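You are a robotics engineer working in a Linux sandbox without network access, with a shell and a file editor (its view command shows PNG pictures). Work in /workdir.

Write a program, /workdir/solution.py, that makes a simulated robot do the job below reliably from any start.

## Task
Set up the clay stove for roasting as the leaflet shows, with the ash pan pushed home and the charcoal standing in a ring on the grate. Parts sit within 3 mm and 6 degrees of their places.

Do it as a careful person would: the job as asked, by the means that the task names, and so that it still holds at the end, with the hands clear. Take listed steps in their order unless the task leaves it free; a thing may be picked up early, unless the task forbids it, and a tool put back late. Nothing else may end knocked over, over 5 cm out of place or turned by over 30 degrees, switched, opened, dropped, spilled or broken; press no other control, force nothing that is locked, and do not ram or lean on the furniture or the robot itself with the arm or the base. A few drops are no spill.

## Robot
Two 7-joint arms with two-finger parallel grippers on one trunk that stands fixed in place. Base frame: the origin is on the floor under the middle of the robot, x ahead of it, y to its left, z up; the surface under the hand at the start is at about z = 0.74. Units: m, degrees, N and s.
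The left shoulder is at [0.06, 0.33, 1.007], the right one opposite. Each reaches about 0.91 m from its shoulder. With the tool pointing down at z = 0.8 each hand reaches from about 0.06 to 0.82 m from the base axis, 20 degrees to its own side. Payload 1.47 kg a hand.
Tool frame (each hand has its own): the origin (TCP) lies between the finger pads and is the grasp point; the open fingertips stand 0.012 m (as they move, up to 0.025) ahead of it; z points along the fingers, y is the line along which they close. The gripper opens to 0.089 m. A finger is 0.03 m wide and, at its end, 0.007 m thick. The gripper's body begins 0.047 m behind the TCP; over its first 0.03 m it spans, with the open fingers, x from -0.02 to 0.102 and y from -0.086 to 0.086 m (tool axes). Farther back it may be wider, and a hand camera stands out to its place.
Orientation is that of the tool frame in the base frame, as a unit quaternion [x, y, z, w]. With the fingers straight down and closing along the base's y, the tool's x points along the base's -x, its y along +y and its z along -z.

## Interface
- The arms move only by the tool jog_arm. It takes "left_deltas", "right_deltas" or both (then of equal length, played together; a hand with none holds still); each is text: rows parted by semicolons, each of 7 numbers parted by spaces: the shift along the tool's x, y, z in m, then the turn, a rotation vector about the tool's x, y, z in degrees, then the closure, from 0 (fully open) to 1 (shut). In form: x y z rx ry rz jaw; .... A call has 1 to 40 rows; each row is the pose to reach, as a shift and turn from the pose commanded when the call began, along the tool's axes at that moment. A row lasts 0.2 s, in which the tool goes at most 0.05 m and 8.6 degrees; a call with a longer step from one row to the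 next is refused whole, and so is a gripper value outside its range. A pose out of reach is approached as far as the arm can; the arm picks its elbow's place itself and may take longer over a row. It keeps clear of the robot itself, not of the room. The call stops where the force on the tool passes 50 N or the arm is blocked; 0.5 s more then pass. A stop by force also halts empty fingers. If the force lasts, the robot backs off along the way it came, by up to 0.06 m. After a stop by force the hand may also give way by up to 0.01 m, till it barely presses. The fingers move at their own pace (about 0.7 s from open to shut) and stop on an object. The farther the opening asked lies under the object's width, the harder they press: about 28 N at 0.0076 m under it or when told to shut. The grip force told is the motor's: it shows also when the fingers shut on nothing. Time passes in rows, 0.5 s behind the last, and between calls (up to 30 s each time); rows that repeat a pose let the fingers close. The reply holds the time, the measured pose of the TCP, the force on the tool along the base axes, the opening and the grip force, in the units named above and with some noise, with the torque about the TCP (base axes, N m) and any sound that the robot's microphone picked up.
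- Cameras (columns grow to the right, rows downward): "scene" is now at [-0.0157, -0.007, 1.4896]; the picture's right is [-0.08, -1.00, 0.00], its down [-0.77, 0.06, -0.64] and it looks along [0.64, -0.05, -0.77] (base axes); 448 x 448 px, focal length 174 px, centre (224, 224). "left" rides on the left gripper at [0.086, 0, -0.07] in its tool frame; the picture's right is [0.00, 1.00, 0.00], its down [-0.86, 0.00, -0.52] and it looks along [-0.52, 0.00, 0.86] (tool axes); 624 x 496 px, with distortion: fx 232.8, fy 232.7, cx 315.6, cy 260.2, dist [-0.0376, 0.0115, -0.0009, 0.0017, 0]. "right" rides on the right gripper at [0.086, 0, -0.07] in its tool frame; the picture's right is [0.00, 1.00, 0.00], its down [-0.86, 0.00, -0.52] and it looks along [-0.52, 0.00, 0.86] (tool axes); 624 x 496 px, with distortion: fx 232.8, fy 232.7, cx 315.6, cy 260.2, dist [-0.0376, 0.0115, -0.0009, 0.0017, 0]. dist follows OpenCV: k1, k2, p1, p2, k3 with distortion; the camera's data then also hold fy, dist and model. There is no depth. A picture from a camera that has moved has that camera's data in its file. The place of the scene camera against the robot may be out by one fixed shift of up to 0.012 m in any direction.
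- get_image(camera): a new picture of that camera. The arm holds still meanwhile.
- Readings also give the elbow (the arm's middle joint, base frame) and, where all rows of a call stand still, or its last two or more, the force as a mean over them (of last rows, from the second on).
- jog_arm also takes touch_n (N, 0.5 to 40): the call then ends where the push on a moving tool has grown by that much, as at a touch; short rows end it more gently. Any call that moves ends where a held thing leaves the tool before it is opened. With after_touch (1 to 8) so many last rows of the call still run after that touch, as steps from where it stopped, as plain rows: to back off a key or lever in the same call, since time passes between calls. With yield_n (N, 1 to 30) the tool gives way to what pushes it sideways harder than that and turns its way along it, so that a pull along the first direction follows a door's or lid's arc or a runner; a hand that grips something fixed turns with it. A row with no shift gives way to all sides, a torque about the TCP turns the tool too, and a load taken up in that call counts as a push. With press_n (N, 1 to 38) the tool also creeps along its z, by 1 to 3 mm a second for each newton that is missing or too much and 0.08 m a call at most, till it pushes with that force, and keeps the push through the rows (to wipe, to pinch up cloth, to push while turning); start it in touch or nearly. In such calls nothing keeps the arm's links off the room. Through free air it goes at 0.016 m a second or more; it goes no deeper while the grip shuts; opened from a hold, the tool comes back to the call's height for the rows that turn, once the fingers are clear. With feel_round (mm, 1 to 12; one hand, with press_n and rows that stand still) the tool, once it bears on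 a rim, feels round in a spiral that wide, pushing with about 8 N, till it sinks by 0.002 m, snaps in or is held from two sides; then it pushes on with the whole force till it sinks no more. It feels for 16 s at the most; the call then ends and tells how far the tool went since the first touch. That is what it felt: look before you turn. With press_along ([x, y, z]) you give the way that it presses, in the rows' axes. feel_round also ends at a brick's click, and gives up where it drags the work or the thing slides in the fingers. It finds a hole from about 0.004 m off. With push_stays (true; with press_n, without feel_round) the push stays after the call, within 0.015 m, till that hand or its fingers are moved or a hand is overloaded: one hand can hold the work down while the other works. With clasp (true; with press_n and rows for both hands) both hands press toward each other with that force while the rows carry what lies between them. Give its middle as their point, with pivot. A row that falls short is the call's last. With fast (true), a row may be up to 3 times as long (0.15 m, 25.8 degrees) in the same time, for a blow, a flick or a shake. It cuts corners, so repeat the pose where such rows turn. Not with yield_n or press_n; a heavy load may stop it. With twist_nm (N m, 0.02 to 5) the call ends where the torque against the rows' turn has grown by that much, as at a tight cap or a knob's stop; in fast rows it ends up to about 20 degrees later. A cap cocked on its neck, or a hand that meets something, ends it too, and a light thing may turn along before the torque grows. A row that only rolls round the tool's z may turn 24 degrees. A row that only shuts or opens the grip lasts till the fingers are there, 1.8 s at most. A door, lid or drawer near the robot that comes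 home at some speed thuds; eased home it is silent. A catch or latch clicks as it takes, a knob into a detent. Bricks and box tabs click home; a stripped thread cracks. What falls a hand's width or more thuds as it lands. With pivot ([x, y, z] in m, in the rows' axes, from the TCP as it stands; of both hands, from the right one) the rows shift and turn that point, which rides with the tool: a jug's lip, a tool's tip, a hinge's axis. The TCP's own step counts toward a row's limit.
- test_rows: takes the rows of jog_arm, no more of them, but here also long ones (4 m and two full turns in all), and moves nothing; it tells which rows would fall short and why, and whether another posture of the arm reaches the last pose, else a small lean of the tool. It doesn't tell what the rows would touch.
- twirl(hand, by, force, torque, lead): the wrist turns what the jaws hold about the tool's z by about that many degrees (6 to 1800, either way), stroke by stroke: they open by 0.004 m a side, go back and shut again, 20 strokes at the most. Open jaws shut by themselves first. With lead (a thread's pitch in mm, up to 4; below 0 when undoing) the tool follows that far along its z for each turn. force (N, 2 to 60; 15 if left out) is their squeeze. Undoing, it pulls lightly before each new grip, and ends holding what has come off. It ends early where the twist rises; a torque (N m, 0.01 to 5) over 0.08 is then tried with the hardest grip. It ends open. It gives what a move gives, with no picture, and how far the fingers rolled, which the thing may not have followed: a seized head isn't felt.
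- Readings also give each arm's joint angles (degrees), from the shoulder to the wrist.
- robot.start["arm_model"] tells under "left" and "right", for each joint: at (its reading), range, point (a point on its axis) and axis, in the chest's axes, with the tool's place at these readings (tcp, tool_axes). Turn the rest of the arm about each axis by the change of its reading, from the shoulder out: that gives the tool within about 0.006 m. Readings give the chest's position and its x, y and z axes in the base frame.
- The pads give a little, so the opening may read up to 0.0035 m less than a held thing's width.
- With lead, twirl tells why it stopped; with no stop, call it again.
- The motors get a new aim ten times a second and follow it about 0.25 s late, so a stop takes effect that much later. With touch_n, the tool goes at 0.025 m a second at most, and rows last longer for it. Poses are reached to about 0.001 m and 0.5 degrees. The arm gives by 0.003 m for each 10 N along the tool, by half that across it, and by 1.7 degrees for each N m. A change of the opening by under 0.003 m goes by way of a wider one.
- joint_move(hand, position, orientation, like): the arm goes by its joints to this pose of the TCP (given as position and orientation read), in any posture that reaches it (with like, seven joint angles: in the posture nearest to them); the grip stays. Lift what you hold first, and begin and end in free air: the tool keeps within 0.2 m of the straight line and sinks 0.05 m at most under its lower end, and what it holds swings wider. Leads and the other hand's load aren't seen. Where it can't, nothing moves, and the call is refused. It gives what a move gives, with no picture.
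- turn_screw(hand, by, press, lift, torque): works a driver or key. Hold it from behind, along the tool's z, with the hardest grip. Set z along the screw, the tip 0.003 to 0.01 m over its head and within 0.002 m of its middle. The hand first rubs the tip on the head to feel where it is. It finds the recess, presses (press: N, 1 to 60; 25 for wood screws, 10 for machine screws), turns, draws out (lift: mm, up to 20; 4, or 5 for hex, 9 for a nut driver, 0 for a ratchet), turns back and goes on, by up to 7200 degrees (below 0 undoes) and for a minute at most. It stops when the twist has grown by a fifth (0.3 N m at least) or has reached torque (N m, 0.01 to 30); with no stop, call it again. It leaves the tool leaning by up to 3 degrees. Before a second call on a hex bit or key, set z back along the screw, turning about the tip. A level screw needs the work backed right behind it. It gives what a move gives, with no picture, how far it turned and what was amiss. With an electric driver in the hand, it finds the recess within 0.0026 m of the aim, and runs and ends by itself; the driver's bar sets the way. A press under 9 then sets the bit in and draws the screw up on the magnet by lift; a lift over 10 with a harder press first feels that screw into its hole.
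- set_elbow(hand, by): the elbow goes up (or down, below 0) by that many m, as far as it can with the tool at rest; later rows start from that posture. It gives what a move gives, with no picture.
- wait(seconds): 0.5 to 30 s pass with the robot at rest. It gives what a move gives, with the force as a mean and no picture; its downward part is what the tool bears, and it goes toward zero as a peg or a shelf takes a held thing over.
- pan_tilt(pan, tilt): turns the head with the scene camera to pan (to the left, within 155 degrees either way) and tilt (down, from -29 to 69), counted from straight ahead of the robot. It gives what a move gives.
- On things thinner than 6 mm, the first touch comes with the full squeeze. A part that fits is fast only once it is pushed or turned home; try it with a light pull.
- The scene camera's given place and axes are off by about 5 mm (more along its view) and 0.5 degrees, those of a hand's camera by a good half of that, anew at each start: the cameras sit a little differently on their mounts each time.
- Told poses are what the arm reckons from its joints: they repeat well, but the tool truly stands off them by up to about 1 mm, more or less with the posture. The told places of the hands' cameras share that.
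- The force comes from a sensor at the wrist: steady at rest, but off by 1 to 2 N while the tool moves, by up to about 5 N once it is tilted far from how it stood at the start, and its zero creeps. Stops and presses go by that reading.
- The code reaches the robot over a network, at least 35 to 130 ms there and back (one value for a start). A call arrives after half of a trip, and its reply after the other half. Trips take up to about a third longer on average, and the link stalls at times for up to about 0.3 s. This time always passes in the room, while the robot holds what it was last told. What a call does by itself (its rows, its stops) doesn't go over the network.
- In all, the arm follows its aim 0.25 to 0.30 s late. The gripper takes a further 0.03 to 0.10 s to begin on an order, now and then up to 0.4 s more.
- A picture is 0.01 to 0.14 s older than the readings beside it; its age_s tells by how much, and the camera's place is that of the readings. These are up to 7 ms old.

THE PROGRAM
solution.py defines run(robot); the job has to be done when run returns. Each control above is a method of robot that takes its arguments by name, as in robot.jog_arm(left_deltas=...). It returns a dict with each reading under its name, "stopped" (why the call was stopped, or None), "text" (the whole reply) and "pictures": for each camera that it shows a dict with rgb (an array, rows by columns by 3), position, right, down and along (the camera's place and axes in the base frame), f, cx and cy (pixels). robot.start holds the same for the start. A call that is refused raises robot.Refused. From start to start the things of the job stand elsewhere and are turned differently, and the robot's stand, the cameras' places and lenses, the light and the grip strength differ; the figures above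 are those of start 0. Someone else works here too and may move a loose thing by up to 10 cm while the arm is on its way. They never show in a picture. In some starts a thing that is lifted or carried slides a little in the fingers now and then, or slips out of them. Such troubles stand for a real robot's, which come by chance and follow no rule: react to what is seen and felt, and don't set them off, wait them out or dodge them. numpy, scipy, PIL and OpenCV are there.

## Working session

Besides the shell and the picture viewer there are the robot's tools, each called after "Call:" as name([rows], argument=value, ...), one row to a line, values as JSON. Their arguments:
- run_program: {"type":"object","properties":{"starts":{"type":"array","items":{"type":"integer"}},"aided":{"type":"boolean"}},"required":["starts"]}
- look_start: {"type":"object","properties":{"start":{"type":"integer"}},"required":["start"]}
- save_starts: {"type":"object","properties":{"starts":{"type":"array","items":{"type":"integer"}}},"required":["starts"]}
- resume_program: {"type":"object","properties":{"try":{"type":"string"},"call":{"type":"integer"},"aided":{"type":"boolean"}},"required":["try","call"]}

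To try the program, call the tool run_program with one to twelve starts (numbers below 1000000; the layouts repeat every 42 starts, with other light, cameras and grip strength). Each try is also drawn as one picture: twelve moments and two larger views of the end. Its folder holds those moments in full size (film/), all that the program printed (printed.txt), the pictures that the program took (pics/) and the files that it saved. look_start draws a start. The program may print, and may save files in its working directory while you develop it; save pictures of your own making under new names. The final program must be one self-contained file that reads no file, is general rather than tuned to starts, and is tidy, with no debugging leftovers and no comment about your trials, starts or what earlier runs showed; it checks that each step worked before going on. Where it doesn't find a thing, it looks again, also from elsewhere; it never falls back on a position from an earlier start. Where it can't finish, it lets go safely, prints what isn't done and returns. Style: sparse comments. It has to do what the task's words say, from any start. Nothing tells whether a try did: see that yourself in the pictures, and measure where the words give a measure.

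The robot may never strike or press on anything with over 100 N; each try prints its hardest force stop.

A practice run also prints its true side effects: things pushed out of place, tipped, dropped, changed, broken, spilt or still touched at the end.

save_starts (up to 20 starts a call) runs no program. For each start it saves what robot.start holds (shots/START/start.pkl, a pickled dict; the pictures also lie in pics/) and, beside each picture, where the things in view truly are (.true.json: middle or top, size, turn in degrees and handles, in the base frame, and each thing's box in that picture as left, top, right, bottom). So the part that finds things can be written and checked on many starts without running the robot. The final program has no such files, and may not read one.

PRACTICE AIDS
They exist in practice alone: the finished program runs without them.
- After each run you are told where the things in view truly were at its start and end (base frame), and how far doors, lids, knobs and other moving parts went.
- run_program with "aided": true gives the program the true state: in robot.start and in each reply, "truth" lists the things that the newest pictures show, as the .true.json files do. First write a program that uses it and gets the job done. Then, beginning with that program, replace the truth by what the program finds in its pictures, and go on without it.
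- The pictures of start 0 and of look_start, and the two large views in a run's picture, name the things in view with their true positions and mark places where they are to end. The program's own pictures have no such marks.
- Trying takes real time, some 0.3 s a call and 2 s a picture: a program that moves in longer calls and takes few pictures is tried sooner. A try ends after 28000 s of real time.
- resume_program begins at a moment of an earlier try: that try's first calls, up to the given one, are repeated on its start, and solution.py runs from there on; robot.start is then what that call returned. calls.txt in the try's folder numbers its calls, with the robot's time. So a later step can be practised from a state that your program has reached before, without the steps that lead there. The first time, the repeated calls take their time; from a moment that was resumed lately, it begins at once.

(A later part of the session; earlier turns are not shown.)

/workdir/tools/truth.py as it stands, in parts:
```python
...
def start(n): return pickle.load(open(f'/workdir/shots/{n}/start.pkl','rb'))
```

View /workdir/v/a.png

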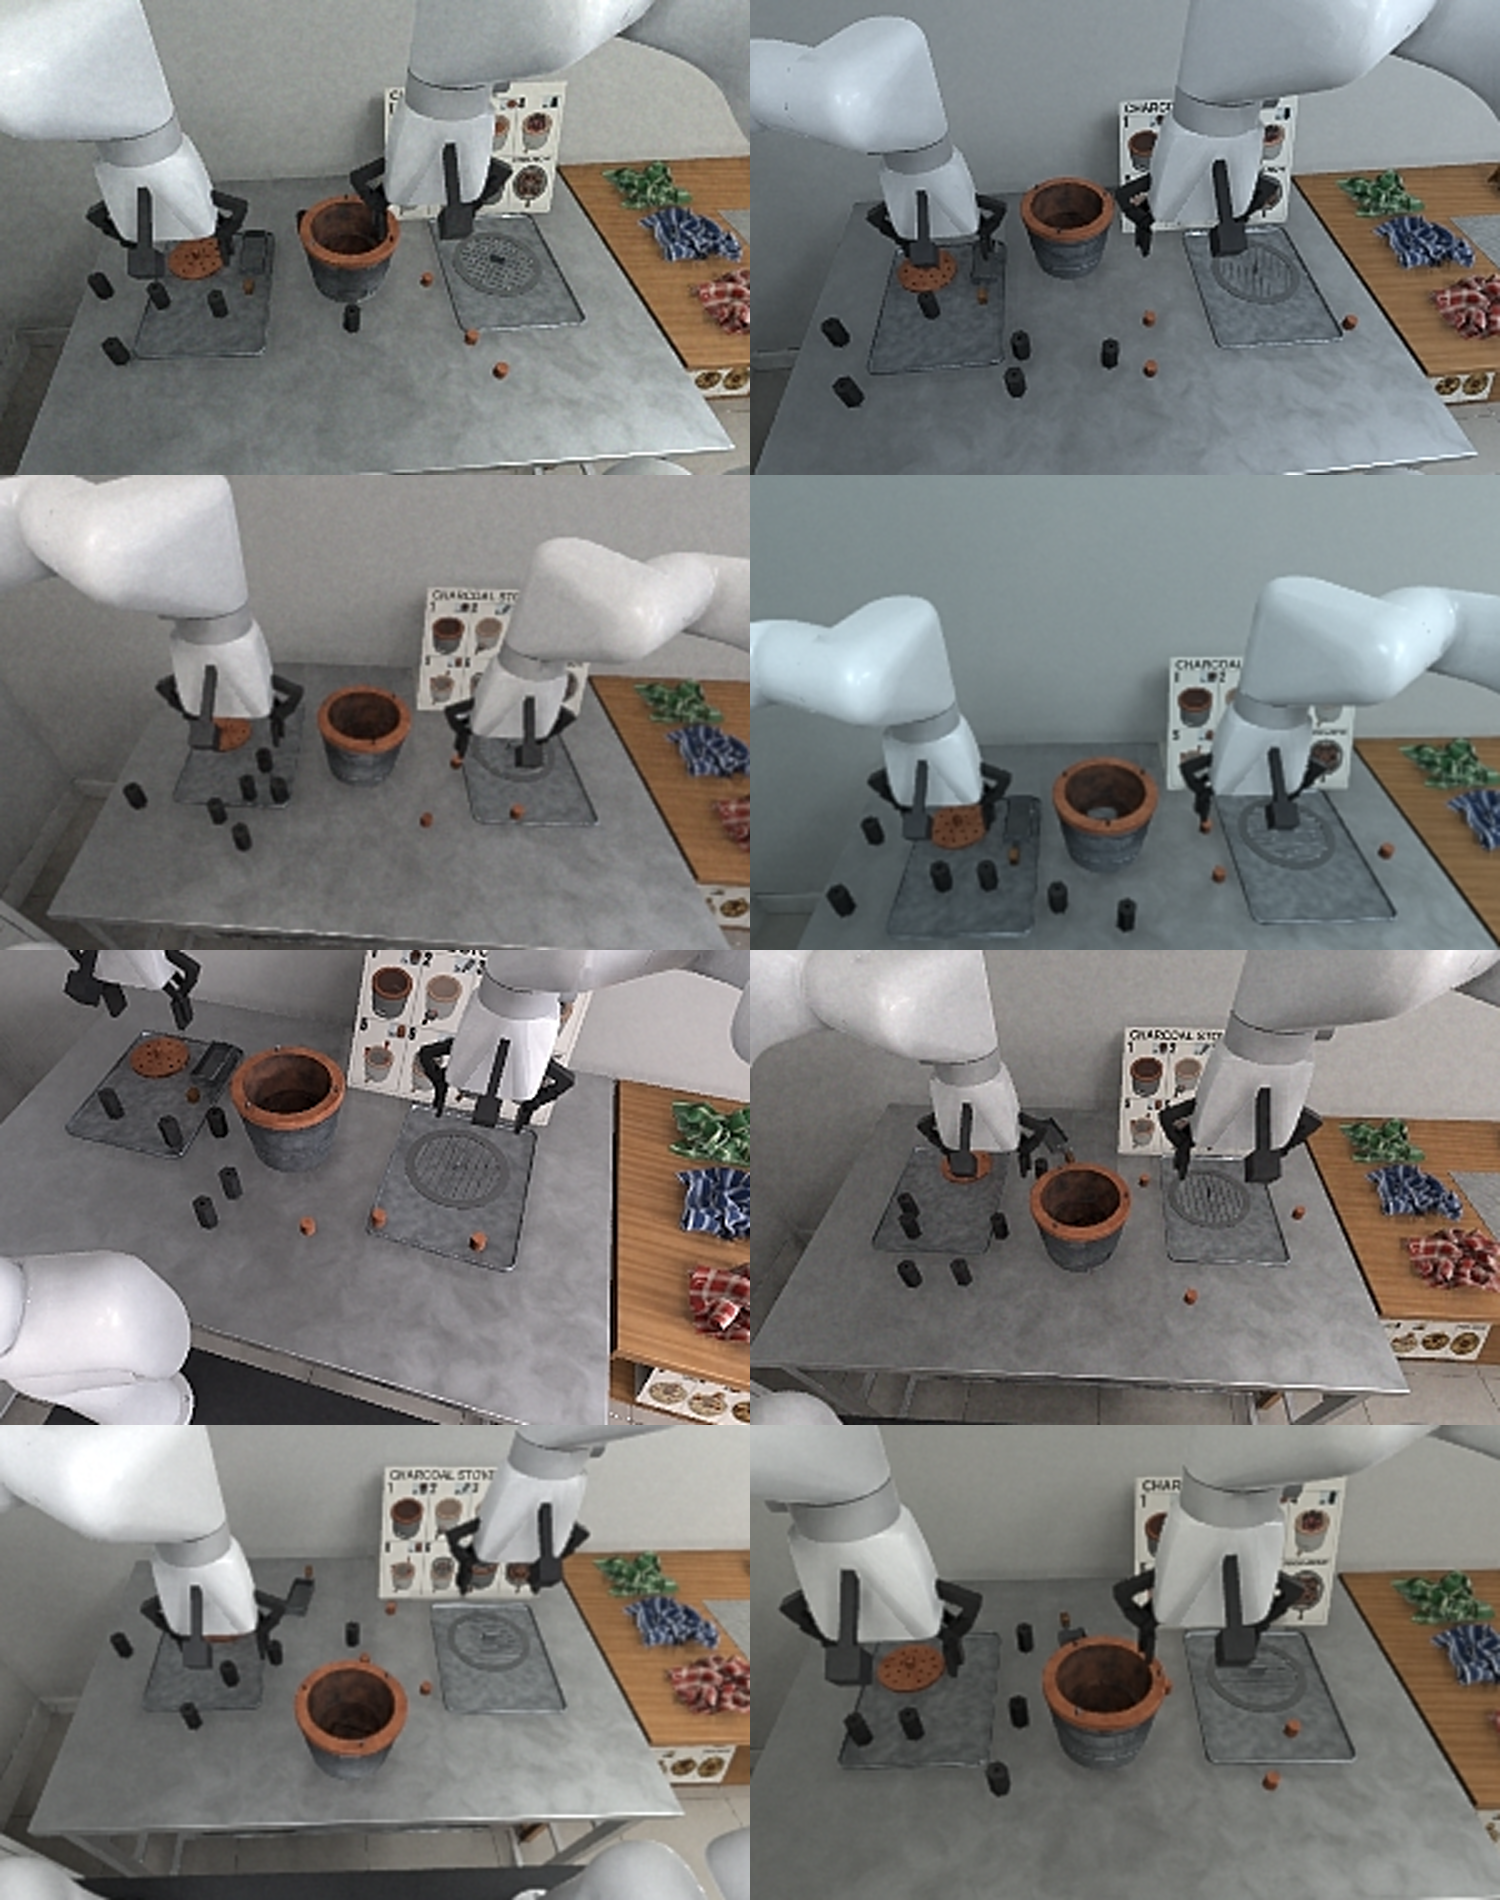

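View /workdir/v/b.png

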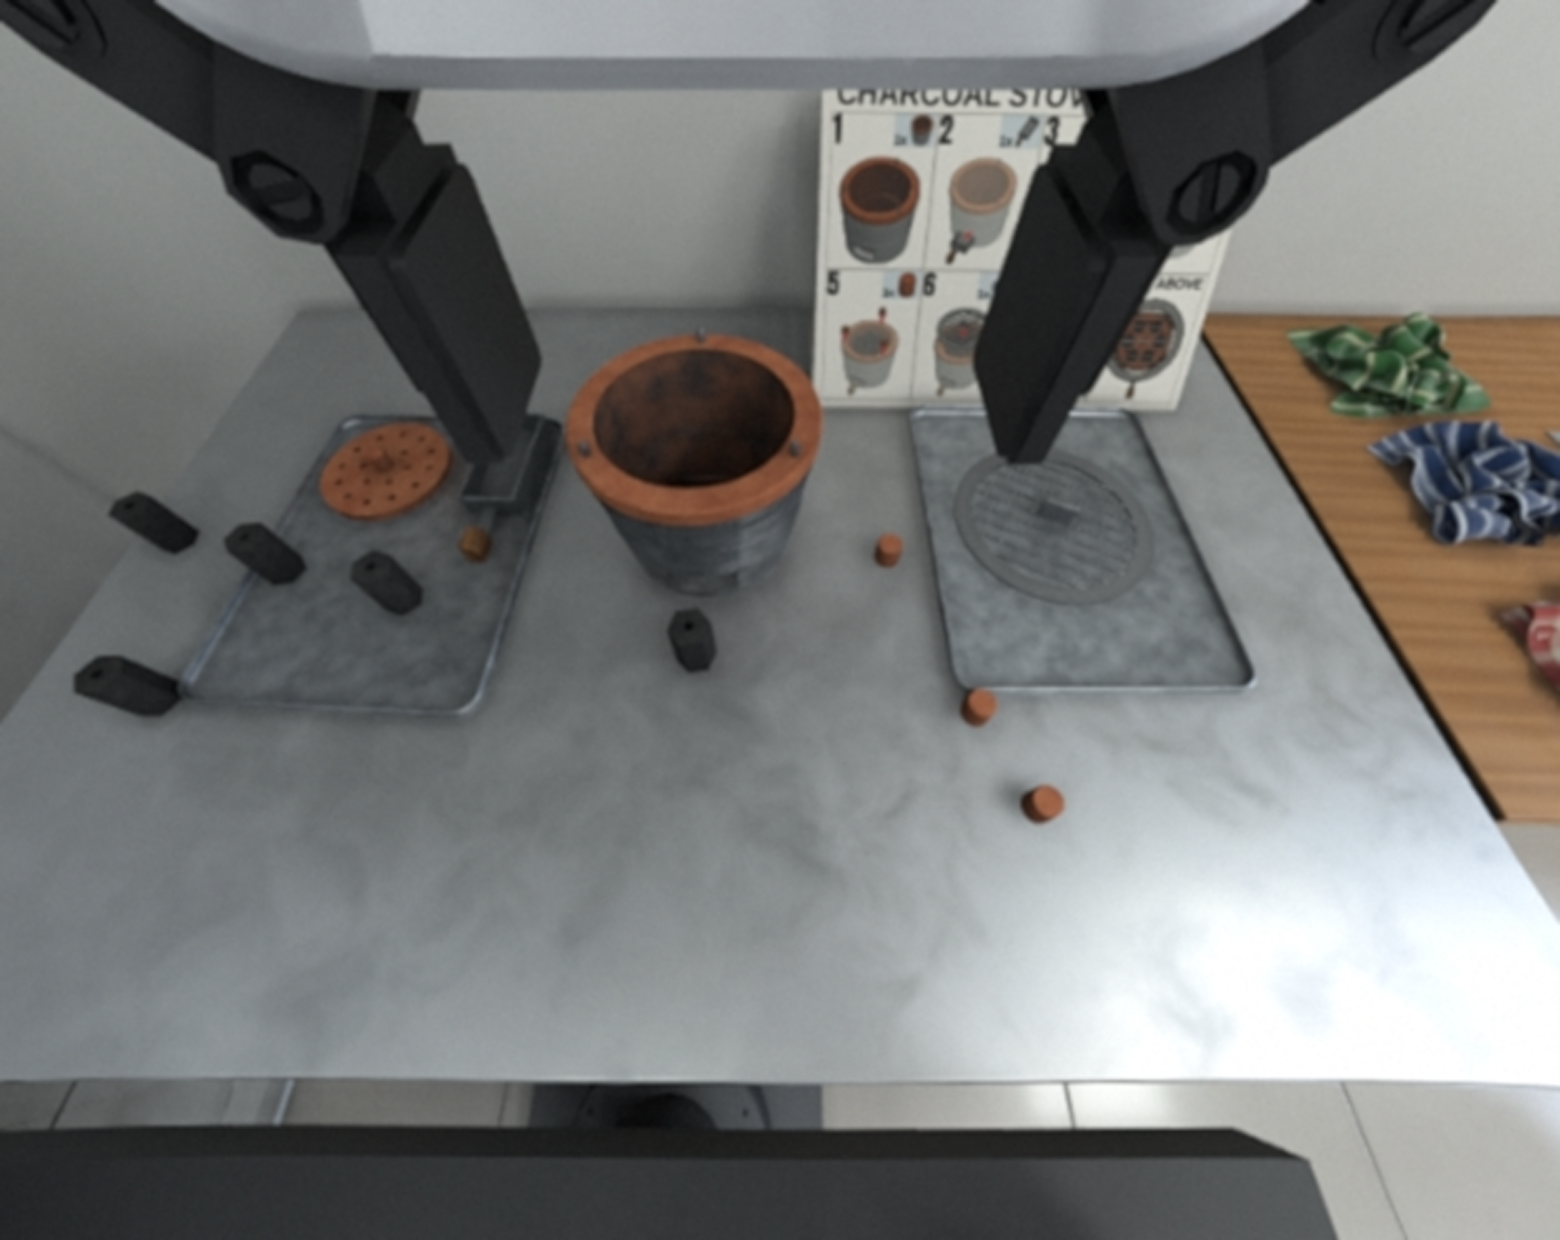

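```bash
cd /workdir; mkdir -p dev; cat > dev/base.py <<'E'
import math, pickle, time
import numpy as np, cv2
from scipy.spatial.transform import Rotation as Rot

CAM_AT = np.array([0.086, 0.0, -0.07])

def down(yaw=0.0, pitch=0.0, roll=0.0):
    """yaw about base z; pitch swings the fingers away from the camera side"""
    R0 = np.diag([-1.0, 1.0, -1.0])
    return (Rot.from_euler('z', yaw, degrees=True) * Rot.from_euler('y', -pitch, degrees=True)* Rot.from_euler('x', roll, degrees=True)).as_matrix() @ R0

class Bot:
    def __init__(s, robot):
        s.r = robot; s.last = robot.start; s.jaw = {'left': 0.0, 'right': 0.0}; s.n = 0
    def pose(s, h):
        return np.array(s.last[h + '_position']), Rot.from_quat(s.last[h + '_orientation']).as_matrix()
    def rows(s, h, way, step=0.045, turn=8.0):
        p0, R0 = s.pose(h); out = []; p, R = p0, R0
        for q, Q in way:
            q = np.array(q, float)
            rv = Rot.from_matrix(R.T @ Q).as_rotvec()
            n = max(1, math.ceil(np.linalg.norm(q - p) / step), math.ceil(np.degrees(np.linalg.norm(rv)) / turn))
            for i in range(1, n + 1):
                pi = p + (q - p) * i / n; Ri = R @ Rot.from_rotvec(rv * i / n).as_matrix()
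                out.append([*(R0.T @ (pi - p0)), *Rot.from_matrix(R0.T @ Ri).as_rotvec(degrees=True), s.jaw[h]])
            p, R = q, Q
        return out
    def txt(s, rows): return '; '.join(' '.join(f'{v:.5f}' for v in r) for r in rows)
    def go(s, h, p, R=None, step=0.045, turn=8.0, **kw):
        if R is None: R = s.pose(h)[1]
        for _ in range(4):
            rows = s.rows(h, [(p, R)], step, turn)
            s.last = s.r.jog_arm(**{h + '_deltas': s.txt(rows[:40])}, **kw)
            if len(rows) <= 40 or s.last['stopped']: break
        q, Q = s.pose(h)
        print(h, 'go', np.round(p, 4), 'err mm', np.round((q - p) * 1000, 1), 'deg', round(np.degrees(Rot.from_matrix(Q.T @ R).magnitude()), 2), s.last['stopped'], s.last[h + '_wrist_force'], s.last[h+'_joint angles'], s.last['time_s'])
        return s.last
    def grip(s, h, c):
        s.jaw[h] = c
        s.last = s.r.jog_arm(**{h + '_deltas': f'0 0 0 0 0 0 {c}'})
        print(h,'grip',c,s.last[h+'_width'],s.last[h+'_finger_force'],s.last[h + '_wrist_force'])
        return s.last
    def pic(s, cam, name=None):
        r = s.r.get_image(camera=cam)
        p = r['pictures'][cam]
        s.n += 1
        pickle.dump(r, open(f'shot_{s.n:03d}_{name or cam}.pkl', 'wb'))
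        return p
    def cam_to(s, h, c, R):
        return s.go(h, np.array(c) - R @ CAM_AT, R)
E
cat > dev/e1.py <<'E'
def run(robot):
    b = Bot(robot)
    print(robot.start.get('truth'))
    r=b.go('right',[0.55,-0.36,1.0],down(0,45))
    print(r.keys()); print(r['text']); print(r['pictures'].keys() if 'pictures' in r else None)
    b.pic('right','leaf1')
    b.go('right',[0.68,-0.36,1.0],down(0,65))
    b.pic('right','leaf2')
    b.go('right',[0.74,-0.30,1.03],down(0,70))
    b.pic('right','leaf3')
    b.go('right',[0.74,-0.43,1.03],down(0,70))
    b.pic('right','leaf4')
    b.go('right',[0.70,-0.423,0.88],down(0,0))
    b.pic('right','grill')
    b.go('right',[0.60,-0.423,0.83],down(0,30))
    b.pic('right','grill2')
    b.go('right',[0.45,-0.33,0.83],down(0,0))
    b.pic('right','rests')
    b.go('right',[0.42,-0.083,0.86],down(0,30))
    b.pic('right','door')
    b.go('right',[0.42,-0.083,1.0],down(0,0))
    b.go('right',[0.70,-0.083,0.97],down(0,0))
    b.pic('right','top')
    b.go('left',[0.70,0.25,0.86],down(0,0))
    b.pic('left','grate')
    b.go('left',[0.66,0.15,0.86],down(0,0))
    r=robot.get_image(camera='left'); print(r.keys(), r['text'])
    b.pic('left','pan')
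E
cat dev/base.py dev/e1.py > solution.py
```

```text
(no output)
```

Call:
run_program(starts=[0], aided=true)

```text
start 0: the program ran to its end; ended at 27 s after 24 calls; force stops 0; side effects: none; picture: runs/005_start0/film.png
truly, at the start (base frame, m): clay stove middle [0.625, -0.083, 0.821], turned -90.0 degrees; ash pan middle [0.67, 0.133, 0.758], turned -93.0 degrees; clay grate middle [0.694, 0.26, 0.762], turned -93.0 degrees; charcoal briquette middle [0.612, 0.45, 0.767], turned 40.0 degrees; charcoal briquette middle [0.573, 0.318, 0.772], turned 68.0 degrees; charcoal briquette middle [0.778, 0.013, 0.767], turned -94.0 degrees; charcoal briquette middle [0.446, 0.376, 0.767], turned -178.0 degrees; charcoal briquette middle [0.541, 0.193, 0.772], turned 104.0 degrees; charcoal briquette middle [0.489, -0.078, 0.767], turned -168.0 degrees; pot rest middle [0.363, -0.346, 0.752], turned 41.0 degrees; pot rest middle [0.592, -0.253, 0.752], turned -171.0 degrees; pot rest middle [0.438, -0.311, 0.752], turned -159.0 degrees; round grill middle [0.635, -0.423, 0.759], turned 63.0 degrees; charcoal tray middle [0.604, 0.219, 0.747], turned -93.0 degrees
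truly, at the end (base frame, m): clay stove middle [0.625, -0.083, 0.821], turned -90.0 degrees; ash pan middle [0.67, 0.133, 0.758], turned -93.0 degrees; clay grate middle [0.694, 0.26, 0.762], turned -93.0 degrees; charcoal briquette middle [0.612, 0.45, 0.767], turned 40.0 degrees; charcoal briquette middle [0.573, 0.318, 0.772], turned 68.0 degrees; charcoal briquette middle [0.778, 0.013, 0.767], turned -94.0 degrees; charcoal briquette middle [0.446, 0.376, 0.767], turned -178.0 degrees; charcoal briquette middle [0.541, 0.193, 0.772], turned 104.0 degrees; charcoal briquette middle [0.489, -0.078, 0.767], turned -168.0 degrees; pot rest middle [0.363, -0.346, 0.752], turned 41.0 degrees; pot rest middle [0.592, -0.253, 0.752], turned -171.0 degrees; round grill middle [0.635, -0.423, 0.759], turned 63.0 degrees; charcoal tray middle [0.604, 0.219, 0.747], turned -93.0 degrees; stove leaflet middle [0.895, -0.4, 0.873], turned -90.0 degrees; grill tray middle [0.622, -0.425, 0.747], turned -90.0 degrees
turn about the tool's z of", 'chest position', 'chest axes', 'head pan, tilt', 'truth', 'pictures'])
time_s: 2.2
left_position: [0.3649, 0.1429, 1.104]
left_orientation: [0.0, 1.0, 0.0, 0.0]
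left_wrist_force: [0.1, 0.0, 0.0]
left_moment: [-0.01, 0.02, 0.01]
left_width: 0.0887
left_finger_force: 0.0
left_joint angles: [47.8, -23.5, -12.5, 116.8, -5.0, 86.2, -143.4]
left_elbow: [0.0209, 0.3891, 1.2959]
right_position: [0.5495, -0.3601, 1.0001]
right_orientation: [-0.001, 0.925, -0.001, 0.38]
right_wrist_force: [-1.4, 1.0, -2.2]
right_moment: [-0.11, -0.38, -0.11]
right_width: 0.0887
right_finger_force: 0.1
right_joint angles: [38.8, -23.4, -49.0, 146.4, -56.2, 8.5, -141.9]
right_elbow: [0.019, -0.4139, 1.29]
right joints allow a turn about the tool's z of: [360.0, -50.0]
chest position: [-0.0, -0.0001, 1.007]
chest axes: [[1.0, -0.0001, 0.0], [0.0001, 1.0, 0.0], [0.0, 0.0, 1.0]]
head pan, tilt: [-4.6, 50.4]
dict_keys([])
right go [ 0.68 -0.36  1.  ] err mm [-0.1 -0.6  1. ] deg 0.36 None [-2.2, 2.4, -3.0] [-11.5, 12.7, 6.0, 134.6, -8.8, -32.6, -176.2] 4.7
right go [ 0.74 -0.3   1.03] err mm [ 1.  -0.6  0. ] deg 0.52 None [-1.6, 1.9, -3.8] [17.1, 20.8, -14.9, 121.4, 3.1, -31.3, -176.3] 6.0
right go [ 0.74 -0.43  1.03] err mm [0.9 1.4 0.5] deg 0.05 None [-2.0, 2.0, -3.8] [-4.6, 23.5, -15.0, 115.4, -35.6, -34.6, -150.0] 8.1
right go [ 0.7   -0.423  0.88 ] err mm [-0.4 -0.9 -1. ] deg 0.54 None [-0.2, 0.0, 0.0] [-40.4, 50.9, 51.6, 73.7, -39.3, 73.0, -169.0] 11.6
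right go [ 0.6   -0.423  0.83 ] err mm [ 0.1 -0.5  0.2] deg 0.38 None [-0.9, 0.6, -1.2] [-64.2, 27.0, 47.0, 129.4, -64.4, 8.0, -142.9] 13.8
right go [ 0.45 -0.33  0.83] err mm [-0.1  1.2 -0.7] deg 0.41 None [-0.2, -0.2, -0.2] [-94.2, 20.1, 93.3, 143.0, -30.7, 42.1, -156.7] 15.3
right go [ 0.42  -0.083  0.86 ] err mm [0.6 0.5 0.6] deg 0.15 None [-0.8, 0.7, -1.1] [-101.8, 6.6, 138.3, 148.1, -63.0, 24.1, -88.3] 17.2
right go [ 0.42  -0.083  1.   ] err mm [-0.2  0.1 -0.3] deg 0.34 None [0.2, 0.0, 0.1] [-90.0, 12.7, 128.5, 119.7, -10.6, 68.4, -137.0] 18.7
right go [ 0.7   -0.083  0.97 ] err mm [ 0.4 -0.2  0.2] deg 0.43 None [-0.2, -0.2, 0.0] [-148.0, -60.3, 138.0, 30.0, 35.7, 96.4, -167.8] 21.6
left go [0.7  0.25 0.86] err mm [ 0.7 -1.5  1.2] deg 0.0 None [0.2, 0.2, 0.1] [11.6, 40.6, -6.2, 76.8, 4.5, 62.8, -175.2] 25.1
left go [0.66 0.15 0.86] err mm [-0.4  2.5 -1.4] deg 0.11 None [0.0, 0.1, 0.1] [19.3, 36.1, -3.7, 84.5, 2.5, 59.5, -164.9] 27.2
dict_keys(['stopped', 'text', 'taken', 'truth', 'pictures']) taken
```

```bash
cd /workdir/runs/005_start0; ls -R . | head -80; cat printed.txt | head -20; cat calls.txt | cut -c1-200 | head -30
```

```text
.:
calls.txt
film
film.png
pics
printed.txt
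shot_001_leaf1.pkl
shot_002_leaf2.pkl
shot_003_leaf3.pkl
shot_004_leaf4.pkl
shot_005_grill.pkl
shot_006_grill2.pkl
shot_007_rests.pkl
shot_008_door.pkl
shot_009_top.pkl
shot_010_grate.pkl
shot_011_pan.pkl
solution.py

./film:
00_0s.png
01_0s.png
02_6s.png
03_6s.png
04_12s.png
05_12s.png
06_17s.png
07_17s.png
08_25s.png
09_25s.png
10_27s.png
11_27s.png

./pics:
000_left.json
000_left.png
000_right.json
000_right.png
000_scene.json
000_scene.png
002_right.json
002_right.png
004_right.json
004_right.png
007_right.json
007_right.png
009_right.json
009_right.png
012_right.json
012_right.png
014_right.json
014_right.png
016_right.json
016_right.png
019_right.json
019_right.png
022_right.json
022_right.png
025_left.json
025_left.png
027_left.json
027_left.png
028_left.json
028_left.png
[{'name': 'clay stove', 'centre': [0.625, -0.083, 0.821], 'size': [0.198, 0.198, 0.162], 'yaw': -90.0, 'tilt': 0, 'foot_top_z': [0.74, 0.902]}, {'name': 'ash pan', 'centre': [0.67, 0.133, 0.758], 'size': [0.056, 0.178, 0.026], 'yaw': -93.0, 'tilt': 0, 'foot_top_z': [0.745, 0.771]}, {'name': 'clay grate', 'centre': [0.694, 0.26, 0.762], 'size': [0.128, 0.128, 0.034], 'yaw': -93.0, 'tilt': 0, 'foot_top_z': [0.745, 0.779]}, {'name': 'charcoal briquette', 'centre': [0.612, 0.45, 0.767], 'size': [0.031, 0.036, 0.055], 'yaw': 40.0, 'tilt': 0, 'foot_top_z': [0.74, 0.795]}, {'name': 'charcoal briquette', 'centre': [0.573, 0.318, 0.772], 'size': [0.031, 0.036, 0.055], 'yaw': 68.0, 'tilt': 0, 'foot_top_z': [0.745, 0.8]}, {'name': 'charcoal briquette', 'centre': [0.778, 0.013, 0.767], 'size': [0.031, 0.036, 0.055], 'yaw': -94.0, 'tilt': 0, 'foot_top_z': [0.74, 0.795]}, {'name': 'charcoal briquette', 'centre': [0.446, 0.376, 0.767], 'size': [0.031, 0.036, 0.055], 'yaw': -178.0, 'tilt': 0, 'foot_top_z': [0.74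, 0.795]}, {'name': 'charcoal briquette', 'centre': [0.541, 0.193, 0.772], 'size': [0.031, 0.036, 0.055], 'yaw': 104.0, 'tilt': 0, 'foot_top_z': [0.745, 0.8]}, {'name': 'charcoal briquette', 'centre': [0.489, -0.078, 0.767], 'size': [0.031, 0.036, 0.055], 'yaw': -168.0, 'tilt': 0, 'foot_top_z': [0.74, 0.795]}, {'name': 'pot rest', 'centre': [0.363, -0.346, 0.752], 'size': [0.025, 0.025, 0.024], 'yaw': 41.0, 'tilt': 0, 'foot_top_z': [0.74, 0.764]}, {'name': 'pot rest', 'centre': [0.592, -0.253, 0.752], 'size': [0.025, 0.025, 0.024], 'yaw': -171.0, 'tilt': 0, 'foot_top_z': [0.74, 0.764]}, {'name': 'pot rest', 'centre': [0.438, -0.311, 0.752], 'size': [0.025, 0.025, 0.024], 'yaw': -159.0, 'tilt': 0, 'foot_top_z': [0.74, 0.764]}, {'name': 'round grill', 'centre': [0.635, -0.423, 0.759], 'size': [0.196, 0.196, 0.028], 'yaw': 63.0, 'tilt': 0, 'foot_top_z': [0.745, 0.773]}, {'name': 'charcoal tray', 'centre': [0.604, 0.219, 0.747], 'size': [0.26, 0.34, 0.014], 'yaw': -93.0, 'tilt': 0, 'foot_top_z': [0.74, 0.754]}]
right go [ 0.55 -0.36  1.  ] err mm [-0.5 -0.1  0.1] deg 0.37 None [-1.4, 1.0, -2.2] [38.8, -23.4, -49.0, 146.4, -56.2, 8.5, -141.9] 2.2
dict_keys(['stopped', 'text', 'time_s', 'left_position', 'left_orientation', 'left_wrist_force', 'left_moment', 'left_width', 'left_finger_force', 'left_joint angles', 'left_elbow', 'right_position', 'right_orientation', 'right_wrist_force', 'right_moment', 'right_width', 'right_finger_force', 'right_joint angles', 'right_elbow', "right joints allow a turn about the tool's z of", 'chest position', 'chest axes', 'head pan, tilt', 'truth', 'pictures'])
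time_s: 2.2
left_position: [0.3649, 0.1429, 1.104]
left_orientation: [0.0, 1.0, 0.0, 0.0]
left_wrist_force: [0.1, 0.0, 0.0]
left_moment: [-0.01, 0.02, 0.01]
left_width: 0.0887
left_finger_force: 0.0
left_joint angles: [47.8, -23.5, -12.5, 116.8, -5.0, 86.2, -143.4]
left_elbow: [0.0209, 0.3891, 1.2959]
right_position: [0.5495, -0.3601, 1.0001]
right_orientation: [-0.001, 0.925, -0.001, 0.38]
right_wrist_force: [-1.4, 1.0, -2.2]
right_moment: [-0.11, -0.38, -0.11]
right_width: 0.0887
right_finger_force: 0.1
right_joint angles: [38.8, -23.4, -49.0, 146.4, -56.2, 8.5, -141.9]
right_elbow: [0.019, -0.4139, 1.29]
1 2.2 s jog_arm
2 2.3 s get_image
3 4.7 s jog_arm
4 4.8 s get_image
5 6.0 s jog_arm
6 6.1 s get_image
7 8.1 s jog_arm
8 8.1 s get_image
9 11.6 s jog_arm
10 11.6 s get_image
11 13.8 s jog_arm
12 13.9 s get_image
13 15.3 s jog_arm
14 15.4 s get_image
15 17.2 s jog_arm
16 17.3 s get_image
17 18.7 s jog_arm
18 21.6 s jog_arm
19 21.6 s get_image
20 25.1 s jog_arm
21 25.1 s get_image
22 27.2 s jog_arm
23 27.2 s get_image
24 27.3 s get_image
```

View /workdir/runs/005_start0/film.png

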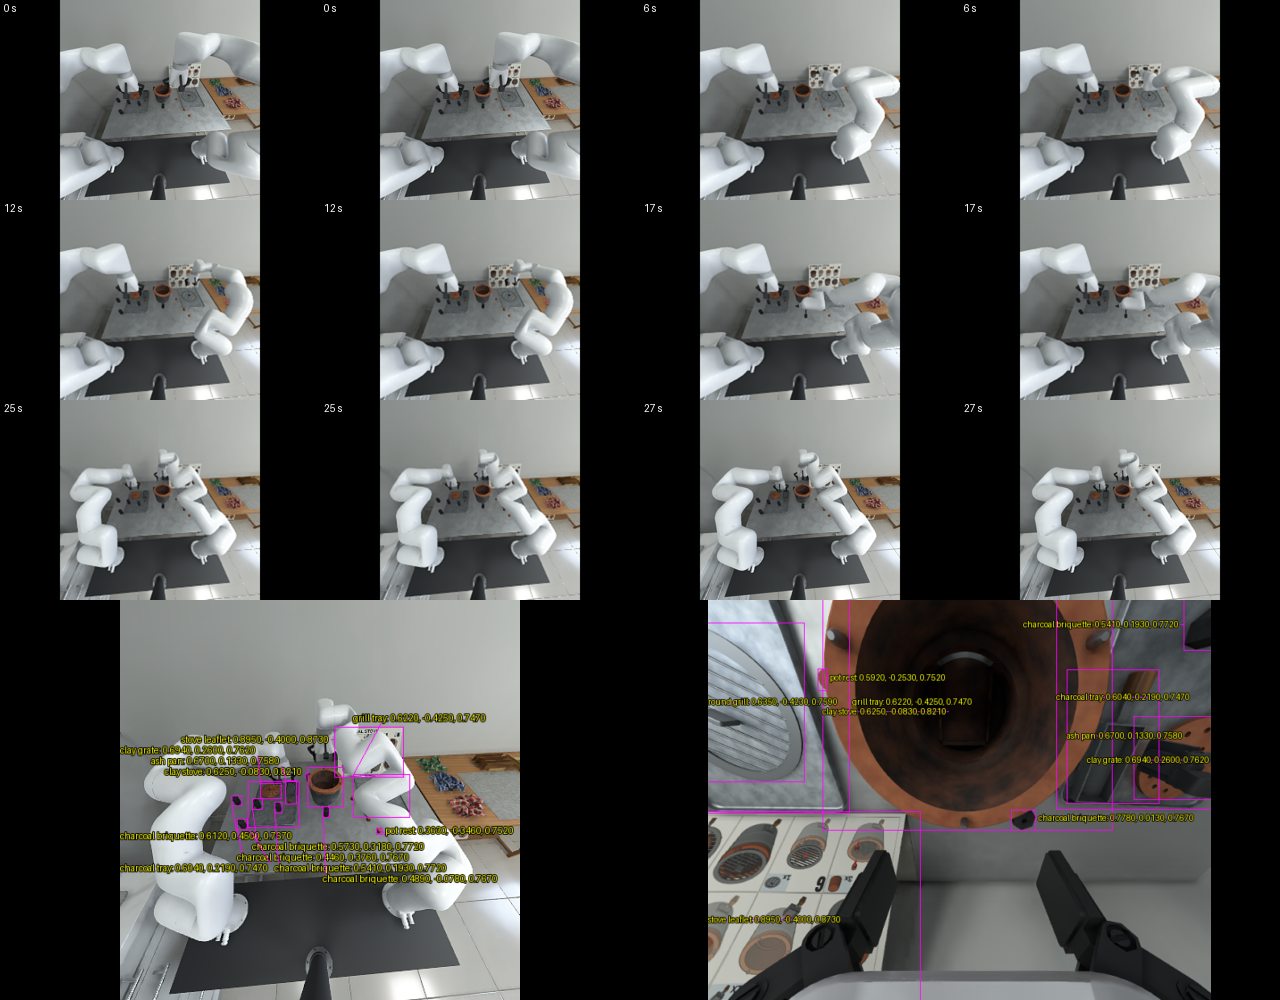

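```bash
cd /workdir; cat > tools/show.py <<'E'
import sys,cv2,numpy as np
# show.py out scale cols files...   (pictures turned by 180 degrees)
out,sc,cols=sys.argv[1],float(sys.argv[2]),int(sys.argv[3])
ims=[cv2.resize(cv2.imread(f)[::-1,::-1],None,fx=sc,fy=sc,interpolation=cv2.INTER_CUBIC) for f in sys.argv[4:]]
while len(ims)%cols: ims.append(np.zeros_like(ims[0]))
cv2.imwrite(out,np.vstack([np.hstack(ims[i:i+cols]) for i in range(0,len(ims),cols)]))
E
P=runs/005_start0/pics; python3 tools/show.py v/a.png 2.5 1 $P/004_right.png;  python3 tools/show.py v/b.png 2.5 1 $P/007_right.png; python3 tools/show.py v/c.png 2.5 1 $P/009_right.png
```

```text
(no output)
```

View /workdir/v/a.png

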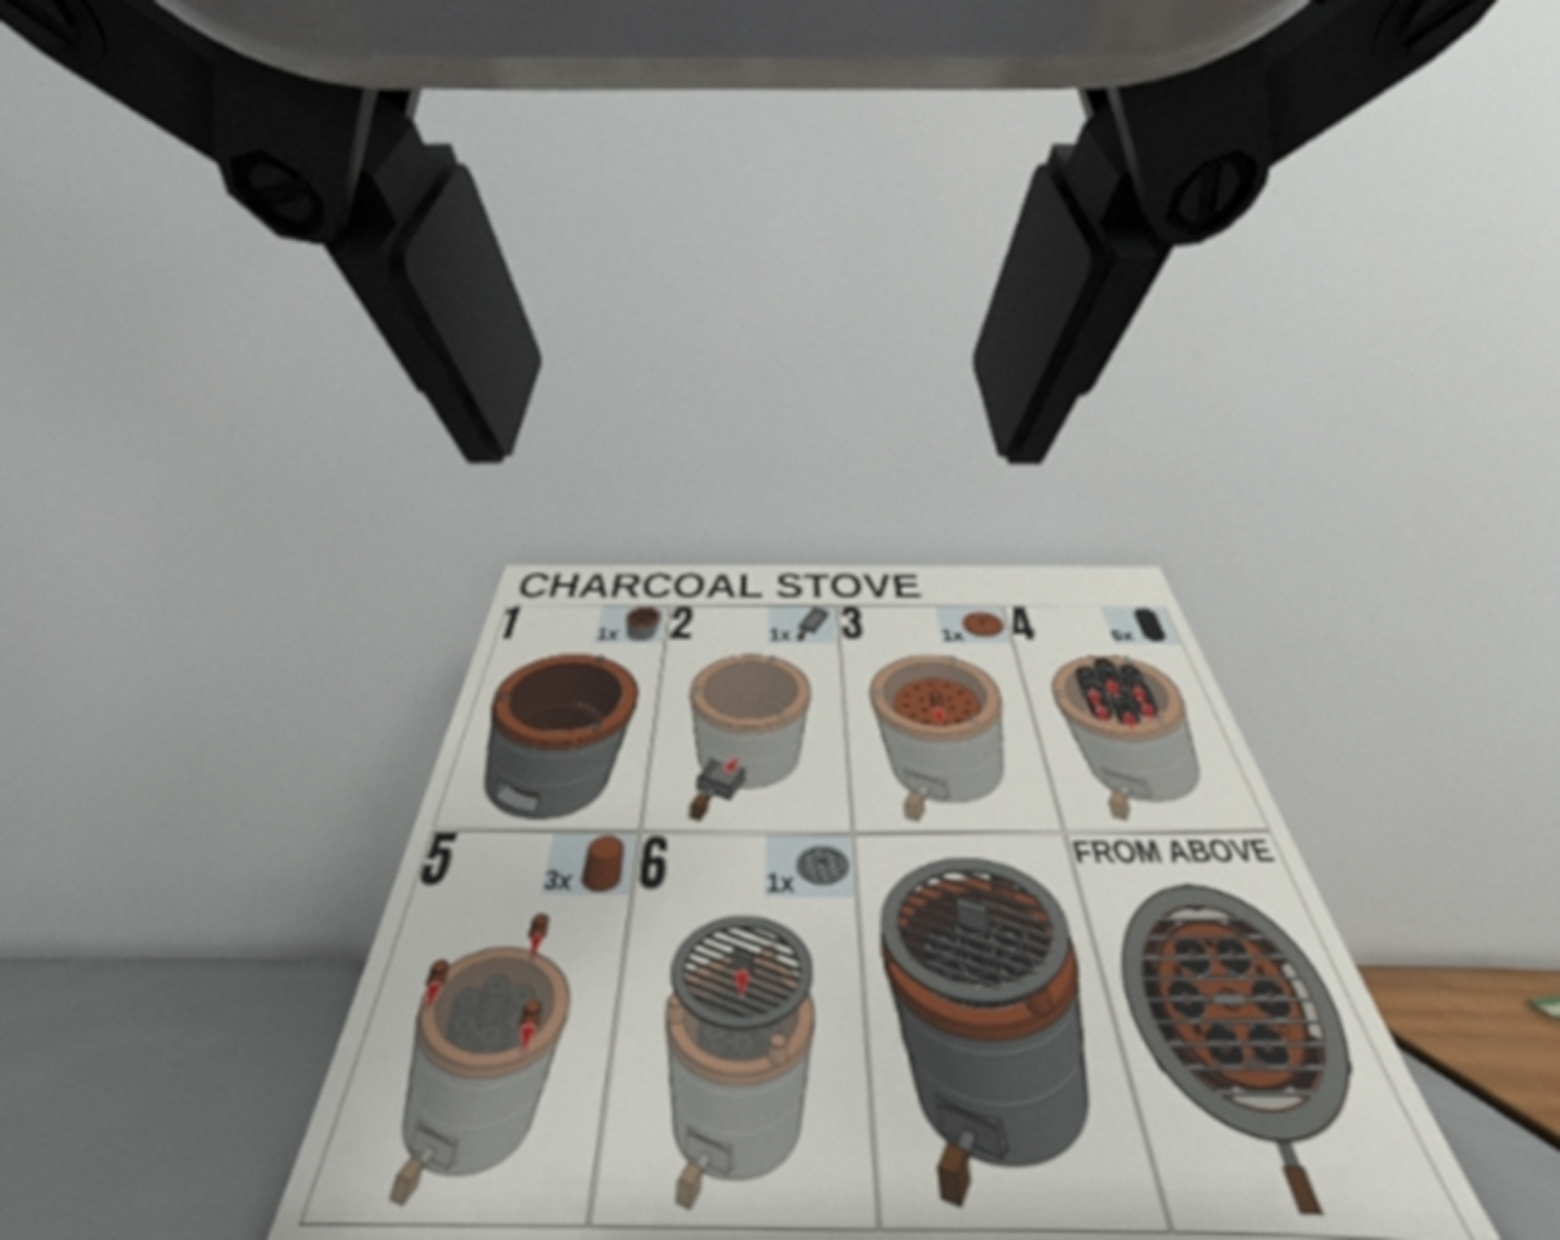

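View /workdir/v/c.png

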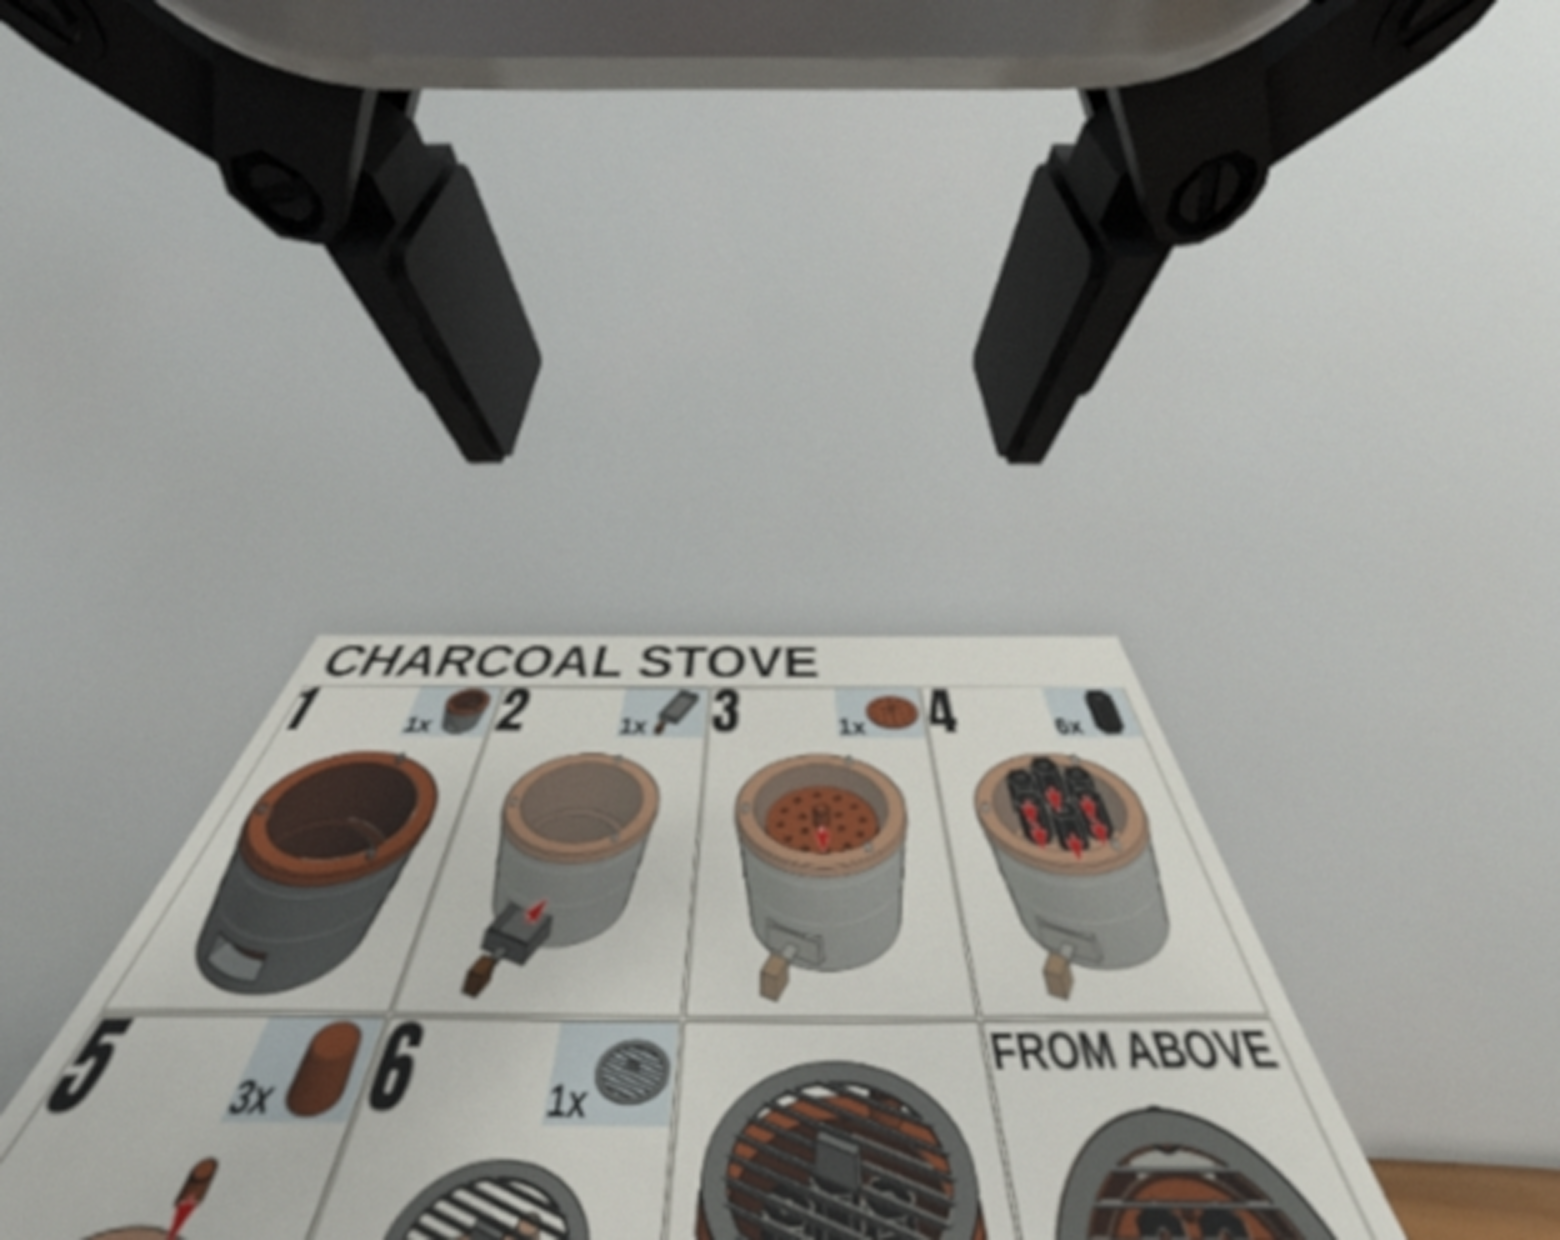

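```bash
cd /workdir; P=runs/005_start0/pics; python3 tools/show.py v/a.png 1.5 2 $P/012_right.png $P/014_right.png $P/016_right.png $P/019_right.png;  python3 tools/show.py v/b.png 1.5 2 $P/022_right.png $P/025_left.png $P/028_left.png $P/002_right.png
```

```text
(no output)
```

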